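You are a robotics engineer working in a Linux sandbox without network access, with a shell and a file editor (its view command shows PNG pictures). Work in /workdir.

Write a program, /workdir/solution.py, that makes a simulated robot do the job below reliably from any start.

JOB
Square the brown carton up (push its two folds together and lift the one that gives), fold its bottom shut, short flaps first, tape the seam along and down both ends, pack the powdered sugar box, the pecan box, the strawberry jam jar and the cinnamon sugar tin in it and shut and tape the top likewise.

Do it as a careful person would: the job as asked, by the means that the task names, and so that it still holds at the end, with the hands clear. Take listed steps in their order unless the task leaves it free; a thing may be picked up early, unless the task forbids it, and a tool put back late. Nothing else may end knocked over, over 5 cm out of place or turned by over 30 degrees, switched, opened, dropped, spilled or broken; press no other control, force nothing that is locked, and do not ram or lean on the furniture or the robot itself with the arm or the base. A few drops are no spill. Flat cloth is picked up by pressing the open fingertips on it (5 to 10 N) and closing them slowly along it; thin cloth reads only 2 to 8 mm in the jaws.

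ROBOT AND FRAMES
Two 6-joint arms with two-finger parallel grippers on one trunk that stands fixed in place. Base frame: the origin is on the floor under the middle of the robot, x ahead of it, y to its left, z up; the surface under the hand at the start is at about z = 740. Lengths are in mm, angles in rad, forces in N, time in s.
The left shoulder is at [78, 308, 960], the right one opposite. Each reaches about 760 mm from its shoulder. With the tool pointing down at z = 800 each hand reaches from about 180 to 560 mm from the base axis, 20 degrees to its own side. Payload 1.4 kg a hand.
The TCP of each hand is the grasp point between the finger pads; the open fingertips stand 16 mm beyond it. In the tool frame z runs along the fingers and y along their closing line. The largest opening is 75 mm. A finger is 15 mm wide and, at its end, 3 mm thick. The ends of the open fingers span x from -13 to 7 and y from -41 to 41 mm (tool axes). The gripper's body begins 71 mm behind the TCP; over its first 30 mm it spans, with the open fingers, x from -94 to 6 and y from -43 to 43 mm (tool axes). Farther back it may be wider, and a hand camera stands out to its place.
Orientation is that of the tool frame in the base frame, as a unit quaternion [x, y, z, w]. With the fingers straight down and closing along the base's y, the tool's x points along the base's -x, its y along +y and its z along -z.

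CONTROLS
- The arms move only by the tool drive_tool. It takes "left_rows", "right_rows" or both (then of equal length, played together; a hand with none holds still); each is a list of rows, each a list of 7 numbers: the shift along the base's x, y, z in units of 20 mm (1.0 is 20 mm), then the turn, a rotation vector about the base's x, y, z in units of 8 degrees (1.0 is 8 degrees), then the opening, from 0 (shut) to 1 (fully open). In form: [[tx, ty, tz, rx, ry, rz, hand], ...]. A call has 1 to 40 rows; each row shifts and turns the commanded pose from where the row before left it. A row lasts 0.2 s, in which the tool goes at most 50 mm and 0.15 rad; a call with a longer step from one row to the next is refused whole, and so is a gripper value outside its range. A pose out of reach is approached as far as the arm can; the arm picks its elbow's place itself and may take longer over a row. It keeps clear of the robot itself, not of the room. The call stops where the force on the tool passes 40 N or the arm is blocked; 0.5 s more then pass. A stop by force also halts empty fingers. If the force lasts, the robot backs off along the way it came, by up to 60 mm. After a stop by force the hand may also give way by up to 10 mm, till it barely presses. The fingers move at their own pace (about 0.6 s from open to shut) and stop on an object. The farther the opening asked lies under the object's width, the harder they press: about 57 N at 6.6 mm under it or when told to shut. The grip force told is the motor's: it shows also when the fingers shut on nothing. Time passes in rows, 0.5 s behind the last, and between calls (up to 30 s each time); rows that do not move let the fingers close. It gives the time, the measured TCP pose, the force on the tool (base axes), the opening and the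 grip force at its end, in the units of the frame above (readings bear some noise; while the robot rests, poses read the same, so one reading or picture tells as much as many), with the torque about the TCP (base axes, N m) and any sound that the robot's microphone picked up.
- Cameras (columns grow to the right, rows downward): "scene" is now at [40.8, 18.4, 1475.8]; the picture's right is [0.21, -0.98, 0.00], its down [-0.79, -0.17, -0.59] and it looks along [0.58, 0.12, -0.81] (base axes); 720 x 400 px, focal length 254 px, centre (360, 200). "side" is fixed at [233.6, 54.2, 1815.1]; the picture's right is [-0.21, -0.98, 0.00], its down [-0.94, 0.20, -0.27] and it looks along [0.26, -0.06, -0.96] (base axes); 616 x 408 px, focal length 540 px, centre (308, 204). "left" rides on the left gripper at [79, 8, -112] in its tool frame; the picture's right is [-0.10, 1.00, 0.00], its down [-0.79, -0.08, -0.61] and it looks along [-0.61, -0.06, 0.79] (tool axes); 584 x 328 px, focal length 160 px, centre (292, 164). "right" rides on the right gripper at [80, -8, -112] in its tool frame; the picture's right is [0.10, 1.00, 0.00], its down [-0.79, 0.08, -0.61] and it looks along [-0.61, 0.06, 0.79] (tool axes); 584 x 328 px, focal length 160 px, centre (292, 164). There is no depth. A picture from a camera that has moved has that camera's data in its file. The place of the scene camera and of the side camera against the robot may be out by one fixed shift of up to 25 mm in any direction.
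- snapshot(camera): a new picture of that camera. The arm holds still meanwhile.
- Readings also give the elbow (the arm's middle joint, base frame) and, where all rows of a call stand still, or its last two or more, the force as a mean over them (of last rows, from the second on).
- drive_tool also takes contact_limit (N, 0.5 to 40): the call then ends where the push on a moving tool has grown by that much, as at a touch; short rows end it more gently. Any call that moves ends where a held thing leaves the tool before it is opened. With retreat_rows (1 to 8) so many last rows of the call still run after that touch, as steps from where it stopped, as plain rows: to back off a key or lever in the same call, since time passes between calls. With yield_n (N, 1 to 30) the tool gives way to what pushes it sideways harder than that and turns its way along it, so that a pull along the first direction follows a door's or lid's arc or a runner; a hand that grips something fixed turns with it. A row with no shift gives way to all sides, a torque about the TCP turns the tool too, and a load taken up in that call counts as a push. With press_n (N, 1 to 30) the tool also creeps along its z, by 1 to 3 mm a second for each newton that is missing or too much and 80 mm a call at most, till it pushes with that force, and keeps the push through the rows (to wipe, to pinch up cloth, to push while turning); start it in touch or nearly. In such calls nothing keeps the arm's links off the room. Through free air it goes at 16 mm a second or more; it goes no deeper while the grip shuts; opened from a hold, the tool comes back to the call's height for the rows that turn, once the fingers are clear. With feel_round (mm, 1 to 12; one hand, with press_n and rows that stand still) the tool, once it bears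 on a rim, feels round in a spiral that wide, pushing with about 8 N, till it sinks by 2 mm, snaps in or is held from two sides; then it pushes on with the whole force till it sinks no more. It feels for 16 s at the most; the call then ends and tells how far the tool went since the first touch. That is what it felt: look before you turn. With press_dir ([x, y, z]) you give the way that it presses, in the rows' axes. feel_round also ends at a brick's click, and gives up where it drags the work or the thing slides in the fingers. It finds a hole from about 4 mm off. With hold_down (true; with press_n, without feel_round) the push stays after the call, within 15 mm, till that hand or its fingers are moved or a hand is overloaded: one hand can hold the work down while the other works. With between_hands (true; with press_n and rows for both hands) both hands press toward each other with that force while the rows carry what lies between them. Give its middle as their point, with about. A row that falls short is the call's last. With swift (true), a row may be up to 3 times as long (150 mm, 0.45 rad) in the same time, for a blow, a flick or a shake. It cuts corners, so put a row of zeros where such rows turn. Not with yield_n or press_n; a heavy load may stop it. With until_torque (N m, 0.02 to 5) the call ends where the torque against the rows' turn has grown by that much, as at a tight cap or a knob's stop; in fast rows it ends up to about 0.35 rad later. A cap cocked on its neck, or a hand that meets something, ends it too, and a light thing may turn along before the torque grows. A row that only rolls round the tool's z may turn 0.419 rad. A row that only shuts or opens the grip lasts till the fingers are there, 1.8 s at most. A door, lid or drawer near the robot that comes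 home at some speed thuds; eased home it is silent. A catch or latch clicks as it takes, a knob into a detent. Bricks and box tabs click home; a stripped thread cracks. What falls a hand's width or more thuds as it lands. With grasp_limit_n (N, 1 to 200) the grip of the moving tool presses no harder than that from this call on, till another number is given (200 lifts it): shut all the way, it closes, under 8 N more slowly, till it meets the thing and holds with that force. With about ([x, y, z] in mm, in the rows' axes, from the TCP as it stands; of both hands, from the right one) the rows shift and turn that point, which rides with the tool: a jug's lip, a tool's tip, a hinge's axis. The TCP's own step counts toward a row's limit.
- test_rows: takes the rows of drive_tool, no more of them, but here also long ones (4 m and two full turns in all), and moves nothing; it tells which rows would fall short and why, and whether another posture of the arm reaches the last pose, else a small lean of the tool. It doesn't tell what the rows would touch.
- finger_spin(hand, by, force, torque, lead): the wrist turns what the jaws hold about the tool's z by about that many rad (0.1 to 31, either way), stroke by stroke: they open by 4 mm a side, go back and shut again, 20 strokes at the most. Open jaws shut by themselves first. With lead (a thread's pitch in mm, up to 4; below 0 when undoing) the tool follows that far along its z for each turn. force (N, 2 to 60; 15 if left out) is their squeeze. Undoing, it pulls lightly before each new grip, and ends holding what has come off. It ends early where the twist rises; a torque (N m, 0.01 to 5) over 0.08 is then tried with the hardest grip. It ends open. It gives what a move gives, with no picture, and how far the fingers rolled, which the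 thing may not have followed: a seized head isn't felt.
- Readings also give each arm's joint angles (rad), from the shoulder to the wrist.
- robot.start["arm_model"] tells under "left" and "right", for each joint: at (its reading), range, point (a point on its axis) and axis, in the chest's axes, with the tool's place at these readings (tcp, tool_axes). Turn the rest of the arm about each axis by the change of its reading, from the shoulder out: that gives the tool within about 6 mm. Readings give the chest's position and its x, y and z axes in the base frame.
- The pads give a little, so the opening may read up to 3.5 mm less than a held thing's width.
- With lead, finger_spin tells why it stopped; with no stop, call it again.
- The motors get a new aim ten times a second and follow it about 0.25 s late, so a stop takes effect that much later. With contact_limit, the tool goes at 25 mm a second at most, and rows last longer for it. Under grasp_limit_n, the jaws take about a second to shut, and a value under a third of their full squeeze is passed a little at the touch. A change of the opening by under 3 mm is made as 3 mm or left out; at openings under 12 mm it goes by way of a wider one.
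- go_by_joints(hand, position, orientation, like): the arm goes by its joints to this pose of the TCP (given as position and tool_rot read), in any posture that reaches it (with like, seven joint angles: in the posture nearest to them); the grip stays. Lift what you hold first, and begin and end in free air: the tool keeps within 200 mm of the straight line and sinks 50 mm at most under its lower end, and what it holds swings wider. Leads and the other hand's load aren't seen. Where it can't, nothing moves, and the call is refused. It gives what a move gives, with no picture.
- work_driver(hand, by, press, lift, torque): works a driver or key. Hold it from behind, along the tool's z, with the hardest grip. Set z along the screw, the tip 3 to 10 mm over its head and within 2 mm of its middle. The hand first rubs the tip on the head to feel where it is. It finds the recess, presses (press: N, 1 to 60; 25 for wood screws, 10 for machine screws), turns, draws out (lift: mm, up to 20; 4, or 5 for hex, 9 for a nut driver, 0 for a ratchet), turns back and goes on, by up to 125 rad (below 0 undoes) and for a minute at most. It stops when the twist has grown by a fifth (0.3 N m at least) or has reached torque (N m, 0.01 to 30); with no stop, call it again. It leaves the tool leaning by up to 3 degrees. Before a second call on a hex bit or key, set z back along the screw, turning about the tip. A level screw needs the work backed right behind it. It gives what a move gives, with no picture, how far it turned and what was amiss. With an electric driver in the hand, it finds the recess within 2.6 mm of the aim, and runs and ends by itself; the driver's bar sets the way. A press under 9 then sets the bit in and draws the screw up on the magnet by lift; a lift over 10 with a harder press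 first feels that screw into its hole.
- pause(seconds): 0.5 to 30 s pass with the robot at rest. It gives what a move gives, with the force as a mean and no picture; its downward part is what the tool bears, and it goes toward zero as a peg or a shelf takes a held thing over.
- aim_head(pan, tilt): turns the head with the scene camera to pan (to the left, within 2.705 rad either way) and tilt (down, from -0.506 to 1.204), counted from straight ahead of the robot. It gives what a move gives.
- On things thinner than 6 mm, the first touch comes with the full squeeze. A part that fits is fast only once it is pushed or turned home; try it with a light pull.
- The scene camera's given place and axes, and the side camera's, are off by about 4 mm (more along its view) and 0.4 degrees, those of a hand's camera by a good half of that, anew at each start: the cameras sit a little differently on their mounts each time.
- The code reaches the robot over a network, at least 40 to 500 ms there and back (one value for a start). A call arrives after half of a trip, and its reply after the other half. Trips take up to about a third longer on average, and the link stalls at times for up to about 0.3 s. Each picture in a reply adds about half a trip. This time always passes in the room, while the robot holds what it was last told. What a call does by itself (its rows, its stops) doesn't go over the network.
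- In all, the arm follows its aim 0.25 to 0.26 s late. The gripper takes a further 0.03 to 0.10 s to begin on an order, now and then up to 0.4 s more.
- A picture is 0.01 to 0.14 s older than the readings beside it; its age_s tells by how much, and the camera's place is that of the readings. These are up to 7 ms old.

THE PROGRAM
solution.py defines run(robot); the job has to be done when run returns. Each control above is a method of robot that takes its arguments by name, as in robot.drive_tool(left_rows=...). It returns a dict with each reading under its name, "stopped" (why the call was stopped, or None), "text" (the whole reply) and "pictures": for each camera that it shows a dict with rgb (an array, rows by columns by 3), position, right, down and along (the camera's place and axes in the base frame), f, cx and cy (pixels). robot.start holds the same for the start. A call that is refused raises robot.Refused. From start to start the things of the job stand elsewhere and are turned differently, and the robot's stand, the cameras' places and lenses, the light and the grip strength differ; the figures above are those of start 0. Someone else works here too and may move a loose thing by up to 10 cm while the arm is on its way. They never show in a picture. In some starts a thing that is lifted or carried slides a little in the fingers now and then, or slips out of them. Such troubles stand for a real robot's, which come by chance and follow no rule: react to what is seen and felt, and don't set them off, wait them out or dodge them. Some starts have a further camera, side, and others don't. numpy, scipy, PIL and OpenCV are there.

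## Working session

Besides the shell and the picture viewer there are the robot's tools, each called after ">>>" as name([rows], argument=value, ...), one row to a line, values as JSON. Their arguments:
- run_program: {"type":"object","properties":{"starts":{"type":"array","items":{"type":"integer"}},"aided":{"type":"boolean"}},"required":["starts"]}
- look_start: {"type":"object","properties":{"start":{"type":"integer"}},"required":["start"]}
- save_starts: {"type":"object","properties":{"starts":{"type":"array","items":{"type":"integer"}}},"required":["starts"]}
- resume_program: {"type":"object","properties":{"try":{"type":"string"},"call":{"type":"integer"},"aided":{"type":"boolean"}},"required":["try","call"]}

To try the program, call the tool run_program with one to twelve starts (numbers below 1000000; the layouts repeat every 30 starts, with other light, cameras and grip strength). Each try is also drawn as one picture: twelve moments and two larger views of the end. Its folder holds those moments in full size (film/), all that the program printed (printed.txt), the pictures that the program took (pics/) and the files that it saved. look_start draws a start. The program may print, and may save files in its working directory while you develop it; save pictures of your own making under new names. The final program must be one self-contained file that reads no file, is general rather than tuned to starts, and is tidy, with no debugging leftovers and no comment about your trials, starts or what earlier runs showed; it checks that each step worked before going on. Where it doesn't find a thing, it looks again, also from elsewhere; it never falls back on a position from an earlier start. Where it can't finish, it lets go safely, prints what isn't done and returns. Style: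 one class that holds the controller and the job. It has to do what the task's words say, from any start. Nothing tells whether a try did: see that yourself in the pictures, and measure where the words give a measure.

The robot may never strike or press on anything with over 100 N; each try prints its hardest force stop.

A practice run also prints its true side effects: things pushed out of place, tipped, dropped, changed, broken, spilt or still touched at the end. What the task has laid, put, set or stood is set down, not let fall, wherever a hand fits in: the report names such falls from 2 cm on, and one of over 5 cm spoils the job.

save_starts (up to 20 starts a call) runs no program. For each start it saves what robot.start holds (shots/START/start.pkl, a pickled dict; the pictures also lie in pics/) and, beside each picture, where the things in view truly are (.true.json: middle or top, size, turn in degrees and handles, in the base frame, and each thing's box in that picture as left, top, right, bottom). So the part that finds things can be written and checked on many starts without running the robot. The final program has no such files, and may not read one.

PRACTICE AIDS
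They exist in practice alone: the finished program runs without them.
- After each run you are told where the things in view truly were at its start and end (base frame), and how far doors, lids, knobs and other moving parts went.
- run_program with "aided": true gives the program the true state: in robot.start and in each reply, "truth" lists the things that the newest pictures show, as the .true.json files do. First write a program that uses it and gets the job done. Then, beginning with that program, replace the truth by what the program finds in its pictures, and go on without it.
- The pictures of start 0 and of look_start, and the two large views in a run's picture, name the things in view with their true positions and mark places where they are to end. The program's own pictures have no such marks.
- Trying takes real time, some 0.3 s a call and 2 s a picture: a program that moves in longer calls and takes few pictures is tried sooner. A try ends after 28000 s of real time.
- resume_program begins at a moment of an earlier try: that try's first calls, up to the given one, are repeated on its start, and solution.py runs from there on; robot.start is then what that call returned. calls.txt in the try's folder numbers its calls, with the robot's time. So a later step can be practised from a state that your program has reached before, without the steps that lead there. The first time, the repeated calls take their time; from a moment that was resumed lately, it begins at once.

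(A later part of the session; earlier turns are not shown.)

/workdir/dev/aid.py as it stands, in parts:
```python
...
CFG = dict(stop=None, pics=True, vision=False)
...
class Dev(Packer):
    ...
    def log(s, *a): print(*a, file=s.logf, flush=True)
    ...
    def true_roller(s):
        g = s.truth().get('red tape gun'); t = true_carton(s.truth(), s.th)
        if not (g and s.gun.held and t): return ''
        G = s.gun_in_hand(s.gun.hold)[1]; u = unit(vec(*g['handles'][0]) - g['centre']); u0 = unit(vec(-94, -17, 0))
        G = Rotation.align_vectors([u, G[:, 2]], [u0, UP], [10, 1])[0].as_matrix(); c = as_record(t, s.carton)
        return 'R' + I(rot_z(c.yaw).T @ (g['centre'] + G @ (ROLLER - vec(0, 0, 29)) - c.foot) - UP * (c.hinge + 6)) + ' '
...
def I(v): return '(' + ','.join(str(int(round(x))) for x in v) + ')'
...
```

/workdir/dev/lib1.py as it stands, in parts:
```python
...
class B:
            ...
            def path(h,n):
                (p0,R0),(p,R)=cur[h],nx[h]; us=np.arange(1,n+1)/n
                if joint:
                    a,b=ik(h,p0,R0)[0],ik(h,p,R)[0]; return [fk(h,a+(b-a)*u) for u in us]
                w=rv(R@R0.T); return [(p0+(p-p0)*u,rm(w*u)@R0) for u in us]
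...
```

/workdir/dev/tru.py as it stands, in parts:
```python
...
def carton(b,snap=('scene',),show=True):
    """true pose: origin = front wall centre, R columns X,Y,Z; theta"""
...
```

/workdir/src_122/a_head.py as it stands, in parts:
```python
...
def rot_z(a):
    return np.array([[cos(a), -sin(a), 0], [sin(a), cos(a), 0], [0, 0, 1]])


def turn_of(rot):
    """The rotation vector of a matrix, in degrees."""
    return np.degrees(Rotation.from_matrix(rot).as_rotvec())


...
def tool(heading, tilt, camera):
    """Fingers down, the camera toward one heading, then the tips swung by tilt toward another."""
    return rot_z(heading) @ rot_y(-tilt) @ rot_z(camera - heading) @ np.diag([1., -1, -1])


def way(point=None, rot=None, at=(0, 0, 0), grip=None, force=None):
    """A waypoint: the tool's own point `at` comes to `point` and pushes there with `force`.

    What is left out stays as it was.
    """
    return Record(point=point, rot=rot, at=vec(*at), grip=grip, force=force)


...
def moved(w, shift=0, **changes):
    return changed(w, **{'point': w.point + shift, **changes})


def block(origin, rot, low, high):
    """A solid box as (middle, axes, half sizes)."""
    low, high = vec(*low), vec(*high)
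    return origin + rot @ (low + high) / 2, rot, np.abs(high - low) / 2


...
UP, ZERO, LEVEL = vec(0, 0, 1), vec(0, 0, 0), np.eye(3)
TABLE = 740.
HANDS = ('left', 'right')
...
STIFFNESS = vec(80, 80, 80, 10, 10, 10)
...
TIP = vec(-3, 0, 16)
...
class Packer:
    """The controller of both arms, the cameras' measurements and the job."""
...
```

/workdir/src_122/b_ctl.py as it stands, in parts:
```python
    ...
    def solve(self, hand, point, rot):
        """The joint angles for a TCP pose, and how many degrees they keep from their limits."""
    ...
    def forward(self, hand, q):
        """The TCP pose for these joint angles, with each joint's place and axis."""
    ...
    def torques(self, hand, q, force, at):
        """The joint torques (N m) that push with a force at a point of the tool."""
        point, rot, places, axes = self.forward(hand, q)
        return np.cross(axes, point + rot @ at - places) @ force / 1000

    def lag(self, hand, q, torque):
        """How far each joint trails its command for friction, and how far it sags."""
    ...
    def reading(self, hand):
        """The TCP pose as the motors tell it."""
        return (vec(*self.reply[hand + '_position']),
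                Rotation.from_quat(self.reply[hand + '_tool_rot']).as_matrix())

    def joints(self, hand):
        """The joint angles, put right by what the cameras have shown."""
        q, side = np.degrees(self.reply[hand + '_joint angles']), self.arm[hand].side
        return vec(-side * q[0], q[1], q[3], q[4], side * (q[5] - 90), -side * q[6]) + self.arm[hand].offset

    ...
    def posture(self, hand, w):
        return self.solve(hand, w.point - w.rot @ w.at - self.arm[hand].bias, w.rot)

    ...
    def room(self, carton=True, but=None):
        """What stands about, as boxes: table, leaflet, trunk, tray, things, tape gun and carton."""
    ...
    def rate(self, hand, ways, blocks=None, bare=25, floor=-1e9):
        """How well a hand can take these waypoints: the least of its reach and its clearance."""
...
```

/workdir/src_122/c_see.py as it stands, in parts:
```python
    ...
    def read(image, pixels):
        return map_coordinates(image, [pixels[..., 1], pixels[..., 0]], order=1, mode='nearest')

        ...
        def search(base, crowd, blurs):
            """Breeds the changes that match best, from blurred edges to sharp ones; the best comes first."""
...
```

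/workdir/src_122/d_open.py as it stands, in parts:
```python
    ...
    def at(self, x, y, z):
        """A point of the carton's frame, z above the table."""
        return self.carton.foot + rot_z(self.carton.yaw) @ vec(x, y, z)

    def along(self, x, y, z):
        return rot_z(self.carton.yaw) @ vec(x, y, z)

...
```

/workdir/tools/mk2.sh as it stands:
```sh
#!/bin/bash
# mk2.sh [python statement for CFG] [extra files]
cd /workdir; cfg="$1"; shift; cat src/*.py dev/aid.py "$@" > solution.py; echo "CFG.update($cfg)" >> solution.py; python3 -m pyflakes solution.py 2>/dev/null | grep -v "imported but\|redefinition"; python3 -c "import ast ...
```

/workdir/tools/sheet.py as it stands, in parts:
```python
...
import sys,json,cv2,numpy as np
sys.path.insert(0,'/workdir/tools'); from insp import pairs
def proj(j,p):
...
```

```bash
cd /workdir; ls runs/122_start1029 | head; sed -n 108,110p runs/122_start1029/calls.txt | cut -c1-600; cat dev/aid.py | head -150
```

```text
calls.txt
film
film.png
log.txt
marks.json
pics
printed.txt
shots.pkl
solution.py
state1058.pkl
108 195.7 s drive_tool
109 196.7 s go_by_joints
110 197.8 s go_by_joints


# ======================= practice harness (never part of the final program)
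import pickle, glob, sys, time, os, json
np.set_printoptions(precision=0, suppress=True, linewidth=200)
CFG = dict(stop=None, pics=True, vision=False)
NAMES = {'powdered sugar box': 'sugar', 'pecan box': 'pecan', 'strawberry jam jar': 'jar', 'cinnamon sugar tin': 'tin'}
def true_carton(T, th0=2.):
    """R, O (front wall centre), theta, flap angles by true name"""
    th = th0
    for k, f in (('left wall', lambda v: v), ('right wall', lambda v: v), ('back wall', lambda v: 180 - v)):
        if k in T: th = f(T[k]['now']); break
    u = vec(cos(th), 0, sin(th)); n = vec(-sin(th), 0, cos(th))
    W = {'front': vec(0, 0, 0), 'left': vec(-100, 0, 1.9) + 70 * u + 1.9 * n, 'right': vec(100, 0, 1.9) + 70 * u - 1.9 * n, 'back': vec(0, 0, 3.8) + 140 * u}
    M = []; Q = []
    if 'carton' in T and T['carton']['size'][2] < 10: M.append(vec(0, 0, 0)); Q.append(T['carton']['centre'])
    for w, c in W.items():
        if w + ' wall' in T: M.append(c); Q.append(T[w + ' wall']['centre'])
        for e, s in (('bottom', -1), ('top', 1)):
            t = T.get(f'{w} {e} flap')
            if t: M.append(c + vec(0, s * (55.6 if w in ('front', 'back') else 51.8), 0)); Q.append(t['pivot'])
    if len(M) < 3: return None
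    M = np.array(M); Q = np.array(Q, float)
    if np.linalg.svd(M - M.mean(0))[1][1] < 20: return None
    R = Rotation.align_vectors(Q - Q.mean(0), M - M.mean(0))[0].as_matrix(); O = Q.mean(0) - R @ M.mean(0)
    return dict(R=R, O=O, th=th, c=O + R @ (vec(0, 0, 1.9) + 70 * u), W={w: O + R @ c for w, c in W.items()}, fl={k[:-5]: t['now'] for k, t in T.items() if 'flap' in k})
def as_record(t, old=None):
    R, th = t['R'], t['th']
    if abs(R[2, 1]) > .7:
        X = R[:, 0] * np.sign(R[:, 0] @ rot_z(old.yaw if old is not None else -80)[:, 0]); yaw = atan2(X[1], X[0]); C = rot_z(yaw); end = 'top' if R[2, 1] > 0 else 'bottom'
        loc = {w: C.T @ (p - t['c']) for w, p in t['W'].items()}
        who = dict(left=min(loc, key=lambda w: loc[w][0]), right=max(loc, key=lambda w: loc[w][0]), near=min(loc, key=lambda w: loc[w][1]), far=max(loc, key=lambda w: loc[w][1]))
        d = loc[who['far']] - loc[who['near']]
        fl = {k: t['fl'].get(f'{w} {end}', old.flaps[k] if old is not None and old.hinge else 0) for k, w in who.items()}
        return Record(foot=vec(*t['c'][:2], TABLE), yaw=yaw, shear=atan2(d[1], d[0]), hinge=HINGE_INVERTED if t['c'][2] > 835 else HINGE_UPRIGHT, flaps=fl)
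    X = R[:, 0] * np.sign(-R[1, 0]); low = min(('front', 'back'), key=lambda w: t['W'][w][2])
    return Record(foot=vec(*t['W'][low][:2], TABLE), yaw=atan2(X[1], X[0]), shear=th, hinge=0, flaps={})
class Dev(Packer):
    def __init__(s, robot):
        super().__init__(robot); s.n = 0; s.th = 2.; s.t0 = time.time(); s.current = ''; s.tried = {}; s.c0 = time.process_time()
        if robot.start['t'] > 0:
            for f in sorted(glob.glob('/workdir/runs/*/marks.json'), reverse=True):
                hit = [m for m in json.load(open(f)) if -.01 < robot.start['t'] - m[0] < 31 and np.abs(vec(*m[1], *m[2]) - vec(*robot.start['left_position'], *robot.start['right_position'])).max() < 3]
                if hit: s.__dict__.update(pickle.load(open(f[:-10] + f'state{hit[-1][3]}.pkl', 'rb'))); break
            else: raise SystemExit(f'no state {robot.start["t"]} {robot.start["left_position"]} {robot.start["right_position"]}')
        for h, a in s.arm.items(): vars(a).setdefault('held_width', s.width(h))
        s.logf = open('log.txt', 'w'); s.marks = []; s.shots = []; s.truths = robot.start.get('truth') or []; s.out = []
        if CFG.get('fresh', True): s.tried = {}
    def log(s, *a): print(*a, file=s.logf, flush=True)
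    def truth(s): return {t['name'].replace('brown carton ', '').replace('brown ', ''): t for t in s.truths}
    def state(s):
        t = true_carton(s.truth(), s.th)
        if not t: return ''
        s.th = t['th']; r = as_record(t); R = t['R']; tilt = max(min(abs(R[2, i]), np.sqrt(max(0, 1 - R[2, i] ** 2))) for i in range(3))
        fl = ' '.join(f"{k[0]}{k.split()[1][0].upper()}={v:.0f}" for k, v in sorted(t['fl'].items(), key=lambda x: x[0].split()[::-1]) if abs(v) > 2.5 and not (abs(v - 90) < 1.5 and (s.sealed and 'bottom' in k or s.carton and s.carton.taped)))
        return f"| c {t['c'][0]:.0f},{t['c'][1]:.0f},{t['c'][2] - 740:.0f} yaw {r.yaw:.0f} th {r.shear:.0f} " + (f"up {np.round(R[2] * 100).astype(int).tolist()} ".replace(' ', '') + ' ' if tilt > .03 else '') + fl
    def felt(s, h):
        a = s.arm[h]; q = s.joints(h); qc = s.solve(h, *a.command)[0] + a.offset; f, sag = s.lag(h, q, np.radians(a.push) * STIFFNESS)
        tau = STIFFNESS * np.radians(qc - q - a.trim - a.slack * f - sag)
        if a.weight: tau = tau - s.torques(h, q, UP * a.weight[0], a.weight[1])
        J = np.array([s.torques(h, q, e, a.at) for e in LEVEL]); W = 1 / (STIFFNESS * np.radians(f))
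        return np.linalg.lstsq((J * W).T, tau * W, rcond=None)[0]
    def true_roller(s):
        g = s.truth().get('red tape gun'); t = true_carton(s.truth(), s.th)
        if not (g and s.gun.held and t): return ''
        G = s.gun_in_hand(s.gun.hold)[1]; u = unit(vec(*g['handles'][0]) - g['centre']); u0 = unit(vec(-94, -17, 0))
        G = Rotation.align_vectors([u, G[:, 2]], [u0, UP], [10, 1])[0].as_matrix(); c = as_record(t, s.carton)
        return 'R' + I(rot_z(c.yaw).T @ (g['centre'] + G @ (ROLLER - vec(0, 0, 29)) - c.foot) - UP * (c.hinge + 6)) + ' '
    def rel(s, h): return I(rot_z(s.carton.yaw).T @ (s.where(h) - s.carton.foot) - UP * (s.carton.hinge + 6) * (s.gun.held == h)) if s.carton else I(s.where(h))
    def call(s, control, **kw):
        r = super().call(control, **kw); s.n += 1
        if r.get('truth') is not None: s.truths = r['truth']
        f = sys._getframe(1)
        while f.f_code.co_name in ('play', 'go', 'step', 'call', 'picture', 'between', 'roll', 'look', '<listcomp>'): f = f.f_back
        who = f.f_code.co_name + (':' + f.f_back.f_code.co_name if f.f_code.co_name in ('travel', 'settle', 'park', 'line_up', 'let_go') else f':{f.f_lineno - f.f_code.co_firstlineno}')
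        if control == 'snapshot':
            s.shots.append(dict(n=s.n, cam=kw['camera'], who=who, step=s.current, truth=s.truth(), pic={k: v for k, v in r['pictures'][kw['camera']].items() if k != 'rgb'}, head=s.reply.get('head pan, tilt'),
                                state=pickle.dumps({k: getattr(s, k) for k in ('arm', 'carton', 'gun', 'things', 'tray', 'scene_error', 'doubt', 'sealed', 'edge', 'spot')}), reply={k: v for k, v in s.reply.items() if k not in ('pictures', 'truth', 'text', 'arm_model')}))
        if control == 'drive_tool':
            C = rot_z(s.carton.yaw) if s.carton else LEVEL; o = ''
            for h in HANDS:
                if h + '_rows' in kw and not who.startswith('travel') or r['stopped']: o += f"{h[0]}{s.rel(h)} e{I(C.T @ (s.where(h) - s.aim(h).point))} F{I(C.T @ s.felt(h))} w{s.width(h):.0f} "
            if o: o += s.true_roller()
            for k, v in NAMES.items():
                t = s.truth().get(k)
                if t and k == getattr(s, 'packing', '') and 'pack' in s.current: o += f"{v}{I(C.T @ (vec(*t['centre']) - s.carton.foot))} h{t['foot_top_z'][0] - 740:.0f},{t['foot_top_z'][1] - t['foot_top_z'][0]:.0f} "
            extra = [l[:170] for l in r['text'].split('\n') if not l.startswith(('t:', 'left_', 'right_', 'chest', 'head', 'left joints', 'right joints', 'stop'))] + ([r['stopped'][:110]] if r['stopped'] else [])
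            if not who.startswith(('settle', 'line_up', 'travel')) or extra or who.startswith('travel') and CFG.get('travels'): s.log(f"#{s.n} {who} {o}{s.state()}", *[' >>' + e for e in extra if e])
        return r
    def measure(s, *a, **k):
        v, s.fits = super().measure(*a, **k); return v, s.fits
    def look(s, *hands, **k):
        before = {h: s.where(h) for h in hands}; out = super().look(*hands, **k); s.nl = 0; c = s.carton; t = true_carton(s.truth(), s.th); C = rot_z(c.yaw)
        o = f'  #{s.n} look ' + ' '.join(f'{n[0]}{100 * f.share:.0f}' for n, f in s.fits.items()) + ' ' + ''.join(f'{h[0]}{s.rel(h)}d{I(C.T @ (s.where(h) - before[h]))} ' for h in hands) + s.true_roller()
        if t:
            r = as_record(t, c); o += f'err{I([*(C.T @ (c.foot - r.foot))[:2], wrap(c.yaw - r.yaw, 180), c.shear - r.shear])} ' + ('WRONG SHAPE ' if r.hinge != c.hinge else '')
            if c.hinge and r.hinge: o += ' '.join(f'{n[0]}={c.flaps[n]:.0f}/{r.flaps[n]:.0f}' for n in SIDES if abs(c.flaps[n] - r.flaps[n]) > 7 or n in k.get('flaps', ()))
        else: o += f'c{I([*c.foot[:2], c.yaw, c.shear, c.hinge])} {I(c.flaps.values())}'
        s.log(o); return out
    def thing_err(s, thing):
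        t = s.truth().get(thing.name.replace('tape', 'red tape'))
        return t and thing.foot is not None and [*(thing.foot[:2] - t['centre'][:2]), wrap(thing.yaw - t['yaw'], thing.period or .01)]
    def find(s, view, thing, *a):
        ok = super().find(view, thing, *a); e = s.thing_err(thing)
        if view.name != 'scene' or not ok or e and np.linalg.norm(e[:2]) > 18: s.log(f'  #{s.n} find {view.name[0]} {thing.name[:5]} {ok}', I(e) if e else '')
        return ok
    def look_at(s, thing, hand):
        b = s.where(hand)
        s.fits = {hand: Record(share=0, points=0)}
        try: d = super().look_at(thing, hand)
        finally: e = s.thing_err(thing); s.log(f'  #{s.n} look_at {thing.name[:5]} {hand[0]}{100 * s.fits[hand].share:.0f}/{s.fits[hand].points} d{I(s.where(hand) - b)}', I(e) if e else '')
        return d
    def calibrate(s):
        super().calibrate(); s.log('   scene', I(s.scene_error[:3]), 'offsets', *[s.arm[h].offset.round(1).tolist() for h in HANDS])
    def check_hold(s):
        a = super().check_hold(); s.log(f'  #{s.n} hold', I(s.gun.hold.point - TAPING_HOLD.point), I(turn_of(s.gun.hold.rot @ TAPING_HOLD.rot.T))); return a
    def tape_shows(s, *a, **k):
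        t = super().tape_shows(*a, **k); s.log('   tape', a[0], k, ''.join('.#'[int(x)] for x in t)); return t
    def mark(s):
        st = {k: v for k, v in s.__dict__.items() if k not in ('robot', 'reply', 'logf', 'marks', 'shots', 'truths', 'shapes', 't0', 'c0', 'out', 'views', 'fits')}
        pickle.dump(st, open(f'state{s.n}.pkl', 'wb')); r = s.reply
        s.marks.append([r['t'], list(r['left_position']), list(r['right_position']), s.n]); json.dump(s.marks, open('marks.json', 'w'))
    def choose(s, hand, options, *a, **k):
        b = super().choose(hand, options, *a, **k); f = sys._getframe(1)
        import traceback
        if b[0] < 9 and not any(k in g.f_code.co_name for g, _ in traceback.walk_stack(f) for k in ('rate_', 'better_', 'relay_', 'choose_thing', 'best_push')): s.log(f'   {f.f_code.co_name} {b[0]:.0f} {str(b[1])[:20]}')
        return b
    def choose_thing(s, things):
        b = super().choose_thing(things); s.packing = b[0].name; s.log('   chosen', b[0].name, I(b[0].foot), b[1], b[3] and I(b[3].foot), 'of', len(things)); return b
    def slide_flat(s, path):
        s.log('   slide', I([*s.carton.foot[:2], s.carton.yaw]), [I([*a[:2], b]) for a, b in path]); super().slide_flat(path)
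    def back_off(s):
        s.log('!! TROUBLE', sys.exc_info()[1]); s.troubles = getattr(s, 'troubles', 0) + 1; s.out[-1] += '!'; super().back_off()
    def take_step(s, name, step):
        if CFG['stop'] and CFG['stop'] in name or getattr(s, 'troubles', 0) > CFG.get('bad', 7): raise StopIteration
        s.current = name; s.log(f'== {name} {s.attempt} (call {s.n})'); w = name.split(); s.out.append(f"{w[0][:2]}{w[2][:2] if len(w) > 2 else ''}@{s.n}")
        super().take_step(name, step); s.mark()
    def work(s):
        s.troubles = 0
        try: super().work()
        except StopIteration: pass
        finally: pickle.dump(s.shots, open('shots.pkl', 'wb')); print(*s.out, f'end@{s.n} real {time.time() - s.t0:.0f}s cpu {time.process_time() - s.c0:.0f}', s.state())
def I(v): return '(' + ','.join(str(int(round(x))) for x in v) + ')'
def run(robot): Dev(robot).work()
```

```bash
cd /workdir; python3 - <<'E'
import sys; sys.path.insert(0,'/workdir/tools'); from sub import sub
sub('dev/aid.py',("""            if o: o += s.true_roller()
""","""            for h in HANDS:
                if h + '_rows' in kw:
                    rows = np.array(kw[h + '_rows']); k = int(re.search(r'\\d+', r['stopped'])[0]) if r['stopped'] and re.search(r'\\d+', r['stopped']) else len(rows)
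                    lead = s.arm[h].command[0] - 20 * rows[k:, :3].sum(0) - s.reading(h)[0]
                    if np.linalg.norm(lead) > 60: o += f'LEAD{h[0]}={np.linalg.norm(lead):.0f}{I(lead)}/{np.linalg.norm(turn_of(s.arm[h].command[1] @ s.reading(h)[1].T)):.0f}dq{I(s.solve(h, *s.arm[h].command)[0] + s.arm[h].offset - s.joints(h))} '
            if o: o += s.true_roller()
"""))
E
grep -n "FARTHEST_LEAD\|STIFFNESS =" src/*.py; tools/mk2.sh "bad=12,stop='fold the short bottom'"; grep -n "carry:2" runs/122_start1029/log.txt | cut -c1-260
```

```text
src/a_head.py:178:STIFFNESS = vec(80, 80, 80, 10, 10, 10)
src/a_head.py:179:FARTHEST_LEAD = 100.
src/b_ctl.py:149:            push = push * min(1, FARTHEST_LEAD / np.linalg.norm(lead))
49:#107 carry:2 l(-101,-1,0) e(-1,-1,2) F(7,0,-5) w0 r(235,-3,6) e(-5,-3,-2) F(-9,0,-1) w10 | c 378,-409,6 yaw -107 th 2 
50:#108 carry:2 l(-108,4,1) e(-8,4,3) F(16,1,-6) w0 r(234,-4,27) e(1,-1,1) F(-16,0,-1) w11 | c 380,-406,16 yaw -109 th 6   >>stopped in row 10 (left hand): the arm was blocked (hand on something outside); the commanded pose is now the 
61:#135 carry:2 l(-101,0,0) e(-1,1,1) F(7,0,-5) w0 r(239,-2,9) e(-1,-2,1) F(-10,0,-2) w10 | c 380,-403,6 yaw -109 th 2 
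62:#136 carry:2 l(-111,8,2) e(-11,8,3) F(17,1,-7) w0 r(233,-11,33) e(-4,-8,4) F(-18,1,-2) w11 | c 380,-395,18 yaw -111 th 6 up[4,0,100]   >>stopped in row 11 (left hand): the arm was blocked (hand on something outside); the commanded pose is now the 
83:#187 carry:2 l(-100,1,1) e(0,1,3) F(8,0,-5) w0 r(238,-3,4) e(-2,-3,-4) F(-10,0,0) w8 | c 397,-428,6 yaw -106 th 2 
84:#188 carry:2 l(-111,10,3) e(-11,10,5) F(18,2,-8) w0 r(232,-9,25) e(-3,-6,2) F(-16,1,-2) w8 | c 399,-420,15 yaw -109 th 6   >>stopped in row 11 (left hand): the arm was blocked (hand on something outside); the commanded pose is now the 
95:#215 carry:2 l(-99,4,1) e(1,4,2) F(8,1,-7) w0 r(237,-4,7) e(-2,-4,-1) F(-10,1,-1) w14 | c 399,-420,6 yaw -110 th 2 
96:#216 carry:2 l(-106,8,3) e(-6,8,4) F(17,1,-7) w0 r(235,-6,25) e(-1,-3,-1) F(-17,0,-2) w15 | c 399,-416,14 yaw -111 th 6   >>stopped in row 12 (left hand): the arm was blocked (hand on something outside); the commanded pose is now the 
117:#270 carry:2 l(-101,4,-1) e(-1,4,3) F(8,1,-7) w0 r(238,-2,6) e(-2,-2,-2) F(-10,0,-1) w10 | c 391,-418,6 yaw -107 th 2 
118:#271 carry:2 l(-102,4,2) e(-2,4,6) F(15,1,-6) w0 r(230,-9,27) e(-6,-6,1) F(-14,2,0) w10 | c 392,-414,16 yaw -109 th 10 
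119:#272 carry:2 l(-109,10,-2) e(-9,10,2) F(8,0,-6) w0 r(185,-6,105) e(-12,-3,5) F(-7,0,-3) w11 | c 400,-390,55 yaw -109 th 47 
120:#273 carry:2 l(-111,10,-4) e(-10,10,0) F(5,0,-6) w0 r(81,-4,140) e(-12,-1,-1) F(-1,-1,-9) w11 | c 416,-341,75 yaw -110 th 95 
```

>>> resume_program(try="122_start1029", call=115, aided=true)

```text
start 1029: the program ran to its end; ended at 339 s after 52 calls; force stops 0; side effects: none; picture: runs/124_start1029/film.png
truly, at the start (base frame, mm): brown carton middle [487.0, -318.0, 742.0], turned -119.0 degrees; powdered sugar box middle [396.0, 40.0, 762.0], turned -67.0 degrees; brown carton inside top [444.0, -294.0, 813.0], turned -119.0 degrees; pecan box middle [434.0, -48.0, 760.0], turned -67.0 degrees; strawberry jam jar middle [486.0, 78.0, 766.0], turned -67.0 degrees; cinnamon sugar tin middle [524.0, -10.0, 764.0], turned -67.0 degrees; brown carton front bottom flap middle [407.0, -274.0, 742.0], turned to 0.0 degrees (shut 90.0, open 0.0); brown carton left bottom flap middle [425.0, -249.0, 748.0], turned to 0.0 degrees (shut 90.0, open 0.0); brown carton back bottom flap middle [340.0, -397.0, 751.0], turned to 0.0 degrees (shut 90.0, open 0.0); brown carton left wall middle [502.0, -291.0, 748.0], turned to 2.0 degrees (shut 90.0, open 0.0); brown carton back wall middle [420.0, -441.0, 751.0], turned to 178.0 degrees (shut 90.0, open 0.0); yellow napkin middle [486.0, 449.0, 764.0], its own corners [[453.0, 479.0, 741.0], [474.0, 331.0, 745.0], [515.0, 475.0, 799.0], [494.0, 573.0, 729.0]], 22% lying open; brown carton left top flap middle [578.0, -334.0, 748.0], turned to 0.0 degrees (shut 90.0, open 0.0); brown carton front top flap middle [567.0, -362.0, 742.0], turned to 0.0 degrees (shut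 90.0, open 0.0); brown carton back top flap middle [500.0, -484.0, 751.0], turned to 0.0 degrees (shut 90.0, open 0.0); toppings tray middle [459.0, 15.0, 746.0], turned -67.0 degrees
truly, at the end (base frame, mm): brown carton middle [356.0, -282.0, 866.0], turned -65.0 degrees; powdered sugar box middle [396.0, 40.0, 762.0], turned -67.0 degrees; brown carton inside top [421.0, -251.0, 916.0], turned -65.0 degrees; pecan box middle [434.0, -48.0, 760.0], turned -67.0 degrees; strawberry jam jar middle [486.0, 78.0, 766.0], turned -67.0 degrees; cinnamon sugar tin middle [524.0, -10.0, 764.0], turned -67.0 degrees; brown carton front bottom flap middle [356.0, -282.0, 958.0], turned to 0.2 degrees (shut 90.0, open 0.0); brown carton right bottom flap middle [467.0, -350.0, 954.0], turned to -1.4 degrees (shut 90.0, open 0.0); brown carton right wall middle [467.0, -349.0, 866.0], turned to 84.5 degrees (shut 90.0, open 0.0); brown carton front top flap middle [357.0, -282.0, 775.0], turned to 1.3 degrees (shut 90.0, open 0.0); brown carton back bottom flap middle [492.0, -232.0, 958.0], turned to -1.1 degrees (shut 90.0, open 0.0); brown carton right top flap middle [467.0, -350.0, 779.0], turned to -0.0 degrees (shut 90.0, open 0.0); yellow napkin middle [486.0, 449.0, 764.0], its own corners [[453.0, 479.0, 741.0], [474.0, 331.0, 745.0], [515.0, 475.0, 799.0], [494.0, 573.0, 729.0]], 22% lying open; brown carton left bottom flap middle [380.0, -165.0, 954.0], turned to 0.0 degrees (shut 90.0, open 0.0); brown carton back wall middle [491.0, -233.0, 866.0], turned to 95.5 degrees (shut 90.0, open 0.0); brown carton left wall middle [380.0, -165.0, 866.0], turned to 84.5 degrees (shut 90.0, open 0.0)
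truly, parts that move: brown carton front bottom flap turns from 90 (shut) to 0 (open) degrees: 0 at the start, 0 to 0.2 on the way, 0.2 at the end; brown carton left bottom flap turns from 90 (shut) to 0 (open) degrees: 0 at the start, 0 to 0 on the way, 0 at the end; brown carton back bottom flap turns from 90 (shut) to 0 (open) degrees: 0 at the start, -4.2 to 0 on the way, -1.1 at the end; brown carton left wall turns from 90 (shut) to 0 (open) degrees: 2 at the start, 2 to 135 on the way, 84.5 at the end; brown carton back wall turns from 90 (shut) to 0 (open) degrees: 178 at the start, 45 to 178 on the way, 95.5 at the end; brown carton left top flap turns from 90 (shut) to 0 (open) degrees: 0 at the start, 0 to 0 on the way, 0 at the end; brown carton front top flap turns from 90 (shut) to 0 (open) degrees: 0 at the start, 0 to 1.5 on the way, 1.3 at the end; brown carton back top flap turns from 90 (shut) to 0 (open) degrees: 0 at the start, 0 to 0.1 on the way, 0.1 at the end
sqca@115 stca@145 end@167 real 79s cpu 5 | c 424,-257,126 yaw -65 th 85
```

```bash
cd /workdir; grep -n "LEAD" runs/124_start1029/log.txt | cut -c1-300
```

```text
5:#134 skim:8 l(-105,2,-5) e(-5,2,1) F(1,1,-4) w0 r(244,-1,8) e(8,-1,-1) F(-2,0,-6) w11 LEADl=66(-24,22,-58)/9dq(-1,3,2,3,2,1) | c 380,-404,6 yaw -109 th 2 
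6:#135 carry:2 l(-101,2,-3) e(-1,2,2) F(7,0,-5) w0 r(240,-2,10) e(0,-2,2) F(-11,0,-2) w10 LEADr=61(9,59,9)/15dq(3,2,1,8,8,3) | c 381,-405,6 yaw -109 th 2 
7:#136 carry:2 l(-105,5,0) e(-5,5,5) F(14,0,-5) w0 r(226,-14,36) e(-11,-12,7) F(-15,2,0) w10 LEADl=91(-69,-51,30)/14dq(-6,0,-1,-5,-9,-2) LEADr=85(20,77,30)/21dq(4,2,2,11,13,4) | c 381,-395,19 yaw -112 th 13 
8:#137 carry:2 l(-109,12,-4) e(-9,12,1) F(8,-1,-6) w0 r(183,-14,112) e(-16,-12,7) F(-5,2,0) w11 LEADl=63(-50,1,-39)/9dq(-3,2,2,4,-2,1) | c 388,-374,56 yaw -113 th 49 
9:#138 carry:2 l(-111,12,-5) e(-10,12,0) F(4,-1,-5) w0 r(87,-4,145) e(-8,-2,0) F(-2,0,-9) w11 LEADl=72(-40,18,-57)/10dq(-2,4,1,6,0,1) | c 408,-330,75 yaw -113 th 93 
```

```bash
cd /workdir; cat > dev/z4.py <<'E'
import pickle,sys,glob,re
sys.argv=sys.argv
src=''.join(open(f).read() for f in sorted(glob.glob('src/*.py')))
import __main__; exec(src,__main__.__dict__)
import types
m=types.ModuleType('solution'); m.__dict__.update(__main__.__dict__); sys.modules['solution']=m
def load(f):
    s=Packer.__new__(Packer); s.__dict__.update(pickle.load(open(f,'rb'))); s.shapes={}; return s
def lead(s,hand,w):
    q=s.posture(hand,w)[0]; t=s.torques(hand,q,w.force,w.at); p=np.degrees(t/STIFFNESS); f,sag=s.lag(hand,q,t)
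    return np.linalg.norm(s.forward(hand,q+p+np.sign(p)*f+sag)[0]-s.forward(hand,q)[0]),np.linalg.norm(s.forward(hand,q+1.15*p)[0]-s.forward(hand,q)[0])
if __name__=='__main__':
    s=load('runs/122_start1029/state115.pkl'); print(s.carton.foot,s.carton.yaw)
    blocks = s.room(carton=False)[1:] + [block(s.carton.foot, rot_z(s.carton.yaw), (-88, -127, 0), (100, 127, 150)),block(ZERO, LEVEL, (0, -900, 600), (1200, 900, TABLE - 10))]
    for tilt, (heading, side) in product((44, 38, 50), ((20, -90), (35, -90), (5, -90), (50, -90), (-10, 90), (-25, 90))):
        ws=[way(s.at(x, 0, 0), s.tool(heading, tilt, heading + side), TIP, 0,s.along(push, 0, -5)) for x, push in ((-120, 0), (-104, 18))]
        print(tilt,heading,side,round(s.rate('left',ws,blocks)),np.round(lead(s,'left',moved(ws[1],force=s.along(14,0,-5)))))
E
python3 dev/z4.py 2>&1 | tail -25; head -20 dev/rep.py
```

```text
[ 401.37947172 -342.45544813  740.        ] -109.27384367999458
44 20 -90 -16 [79. 81.]
44 35 -90 11 [86. 90.]
44 5 -90 -48 [67. 68.]
44 50 -90 -2 [92. 99.]
44 -10 90 -120 [80. 83.]
44 -25 90 -186 [66. 70.]
38 20 -90 -27 [78. 81.]
38 35 -90 4 [88. 92.]
38 5 -90 -56 [68. 71.]
38 50 -90 -8 [ 93. 100.]
38 -10 90 -122 [82. 88.]
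38 -25 90 -182 [71. 76.]
50 20 -90 1 [80. 81.]
50 35 -90 7 [86. 89.]
50 5 -90 -40 [67. 66.]
50 50 -90 -4 [91. 98.]
50 -10 90 -117 [77. 80.]
50 -25 90 -170 [62. 64.]
"""replay of pictures from runs >= 092: Rep(run).at(k) restores the program's state before picture k"""
import sys,glob,json,pickle,time
sys.path.insert(0,'/workdir/tools'); from pn import files
exec(''.join(open(f).read() for f in sorted(glob.glob('/workdir/src/*.py'))))
exec(open('/workdir/dev/aid.py').read().split('class Dev')[0])
def I(v): return '(' + ','.join(str(int(round(x))) for x in v) + ')'
class Rep(Packer):
    def __init__(s,run):
        s.S,s.F=files(run)
        class R: start=s.S[0]['reply']; Refused=KeyError
        super().__init__(R); s.run=run
    def index(s,n,cam='s'): return min((k for k in range(len(s.S)) if s.S[k]['cam'].startswith(cam)),key=lambda k:abs(s.S[k]['n']-n))
    def goto(s,k):
        s.k=k; s.__dict__.update(pickle.loads(s.S[k]['state'])); [vars(t).update(edges=THINGS[t.name][3],period=THINGS[t.name][4]) for t in (*s.things,s.tray,s.gun)]; s.reply=s.S[k]['reply']; s.sh=s.S[k]; return s
    def call(s,control,**kw):
        k=next(k for k in range(s.k,len(s.S)) if s.S[k]['cam']==kw['camera']); sh=s.S[k]
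        return {'pictures':{sh['cam']:{**sh['pic'],'rgb':cv2.imread(s.F[k])[...,::-1]}}}
    def true(s):
        t=true_carton(s.sh['truth'],88); return t and as_record(t,s.carton)
    def err(s,c=None):
```

```bash
cd /workdir; sed -n 172,184p src/a_head.py; python3 - <<'E'
import sys; sys.path.insert(0,'/workdir/tools'); from sub import sub
sub('dev/aid.py',("        s.current = name; s.log(","        s.attempt += CFG.get('skip', 0) * ('square' in name)\n        s.current = name; s.log("))
sub('src/a_head.py',("FARTHEST_LEAD = 100.","FARTHEST_LEAD = {'left': 76., 'right': 100.}"))
sub('src/b_ctl.py',("FARTHEST_LEAD / np","FARTHEST_LEAD[hand] / np"))
E
tools/mk2.sh "bad=12,skip=1,stop='stand the carton'"
```

```text
TABLE = 740.
HANDS = ('left', 'right')

# The arms: joint ranges, joint stiffness (N m/rad), the tool's axes at the wrist, the fingertips.
LOW, HIGH = vec(-148, -88, 2, -88, -88, -118), vec(148, 118, 168, 88, 88, 118)
LOWEST_AIM = LOW + vec(1, 1, 19, .5, .5, .5)
STIFFNESS = vec(80, 80, 80, 10, 10, 10)
FARTHEST_LEAD = 100.
FLANGE = rot_y(90)
TIP = vec(-3, 0, 16)
OPEN = 75.

# The carton between its creases, its card, its flaps' creases above the table, its shear when flat.
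```

>>> resume_program(try="122_start1029", call=115, aided=true)

```text
start 1029: the program ran to its end; ended at 281 s after 30 calls; force stops 0; side effects: none; picture: runs/125_start1029/film.png
truly, at the start (base frame, mm): brown carton middle [487.0, -318.0, 742.0], turned -119.0 degrees; powdered sugar box middle [396.0, 40.0, 762.0], turned -67.0 degrees; brown carton inside top [444.0, -294.0, 813.0], turned -119.0 degrees; pecan box middle [434.0, -48.0, 760.0], turned -67.0 degrees; strawberry jam jar middle [486.0, 78.0, 766.0], turned -67.0 degrees; cinnamon sugar tin middle [524.0, -10.0, 764.0], turned -67.0 degrees; brown carton front bottom flap middle [407.0, -274.0, 742.0], turned to 0.0 degrees (shut 90.0, open 0.0); brown carton left bottom flap middle [425.0, -249.0, 748.0], turned to 0.0 degrees (shut 90.0, open 0.0); brown carton back bottom flap middle [340.0, -397.0, 751.0], turned to 0.0 degrees (shut 90.0, open 0.0); brown carton left wall middle [502.0, -291.0, 748.0], turned to 2.0 degrees (shut 90.0, open 0.0); brown carton back wall middle [420.0, -441.0, 751.0], turned to 178.0 degrees (shut 90.0, open 0.0); yellow napkin middle [486.0, 449.0, 764.0], its own corners [[453.0, 479.0, 741.0], [474.0, 331.0, 745.0], [515.0, 475.0, 799.0], [494.0, 573.0, 729.0]], 22% lying open; brown carton left top flap middle [578.0, -334.0, 748.0], turned to 0.0 degrees (shut 90.0, open 0.0); brown carton front top flap middle [567.0, -362.0, 742.0], turned to 0.0 degrees (shut 90.0, open 0.0); brown carton back top flap middle [500.0, -484.0, 751.0], turned to 0.0 degrees (shut 90.0, open 0.0); toppings tray middle [459.0, 15.0, 746.0], turned -67.0 degrees
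truly, at the end (base frame, mm): brown carton middle [405.0, -330.0, 742.0], turned -112.0 degrees; powdered sugar box middle [396.0, 40.0, 762.0], turned -67.0 degrees; brown carton inside top [359.0, -311.0, 813.0], turned -112.0 degrees; pecan box middle [434.0, -48.0, 760.0], turned -67.0 degrees; strawberry jam jar middle [486.0, 78.0, 766.0], turned -67.0 degrees; cinnamon sugar tin middle [524.0, -10.0, 764.0], turned -67.0 degrees; brown carton back wall middle [398.0, -347.0, 884.0], turned to 97.3 degrees (shut 90.0, open 0.0); brown carton back bottom flap middle [314.0, -312.0, 884.0], turned to 0.0 degrees (shut 90.0, open 0.0); brown carton right wall middle [363.0, -433.0, 813.0], turned to 82.7 degrees (shut 90.0, open 0.0); brown carton right bottom flap middle [282.0, -399.0, 813.0], turned to -0.0 degrees (shut 90.0, open 0.0); brown carton back top flap middle [483.0, -381.0, 884.0], turned to 0.0 degrees (shut 90.0, open 0.0); brown carton right top flap middle [444.0, -466.0, 813.0], turned to -0.0 degrees (shut 90.0, open 0.0); yellow napkin middle [486.0, 449.0, 764.0], its own corners [[453.0, 479.0, 741.0], [474.0, 331.0, 745.0], [515.0, 475.0, 799.0], [494.0, 573.0, 729.0]], 22% lying open; brown carton left wall middle [440.0, -244.0, 813.0], turned to 82.7 degrees (shut 90.0, open 0.0); brown carton front bottom flap middle [320.0, -295.0, 742.0], turned to 0.1 degrees (shut 90.0, open 0.0); brown carton left bottom flap middle [359.0, -211.0, 813.0], turned to 0.0 degrees (shut 90.0, open 0.0)
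truly, parts that move: brown carton front bottom flap turns from 90 (shut) to 0 (open) degrees: 0 at the start, 0 to 0.1 on the way, 0.1 at the end; brown carton left bottom flap turns from 90 (shut) to 0 (open) degrees: 0 at the start, 0 to 0 on the way, 0 at the end; brown carton back bottom flap turns from 90 (shut) to 0 (open) degrees: 0 at the start, 0 to 0 on the way, 0 at the end; brown carton left wall turns from 90 (shut) to 0 (open) degrees: 2 at the start, 2 to 135 on the way, 82.7 at the end; brown carton back wall turns from 90 (shut) to 0 (open) degrees: 178 at the start, 45 to 178 on the way, 97.3 at the end; brown carton left top flap turns from 90 (shut) to 0 (open) degrees: 0 at the start, 0 to 0 on the way, 0 at the end; brown carton front top flap turns from 90 (shut) to 0 (open) degrees: 0 at the start, 0 to 0.1 on the way, 0.1 at the end; brown carton back top flap turns from 90 (shut) to 0 (open) degrees: 0 at the start, 0 to 0 on the way, 0 at the end
sqca@115 end@145 real 43s cpu 3 | c 401,-338,73 yaw -112 th 83
```

```bash
cd /workdir; grep -n "LEAD" runs/125_start1029/log.txt | cut -c1-300
```

```text
5:#134 skim:8 l(-108,1,-4) e(-8,1,-2) F(1,0,-4) w0 r(244,-1,7) e(8,-1,-1) F(-2,0,-6) w11 LEADl=65(-23,21,-57)/9dq(-1,4,1,4,2,1) | c 379,-404,6 yaw -109 th 2 
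7:#136 carry:2 l(-108,8,4) e(-8,8,6) F(14,0,-5) w0 r(224,-14,35) e(-12,-11,6) F(-16,2,-1) w10 LEADl=90(-64,-52,37)/14dq(-5,-1,-1,-5,-8,-2) LEADr=86(18,78,31)/21dq(4,2,2,12,13,4) | c 381,-393,18 yaw -112 th 12 
8:#137 carry:2 l(-110,13,-1) e(-10,13,1) F(8,-1,-6) w0 r(183,-13,111) e(-14,-11,8) F(-6,2,-1) w11 LEADl=69(-52,3,-45)/9dq(-3,3,2,4,-2,1) | c 388,-373,57 yaw -113 th 49 
9:#138 carry:2 l(-111,13,-2) e(-11,13,0) F(4,-1,-6) w0 r(86,-5,143) e(-8,-2,-1) F(-2,0,-10) w11 LEADl=74(-41,18,-58)/11dq(-2,4,1,6,0,1) | c 407,-329,75 yaw -112 th 94 
```

```bash
cd /workdir; python3 - <<'E'
import sys; sys.path.insert(0,'/workdir/tools'); from sub import sub
sub('src/a_head.py',("# The arms: joint ranges, joint stiffness (N m/rad), the tool's axes at the wrist, the fingertips.","# The arms: joint ranges, joint stiffness (N m/rad), how far a push may lead, the tool's axes, the fingertips."))
E
cp -r src src_126; cat src/*.py > solution.py; cp solution.py solution_126.py; python3 -m pyflakes solution.py; awk 'length>120' solution.py | head; grep -n "truth\|open(\|pickle" solution.py | head
```

```text
1620:        self.centre_open()
1729:        self.centre_open()
2022:    def centre_open(self):
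2189:            self.centre_open()
python3.13: No module named pyflakes
```

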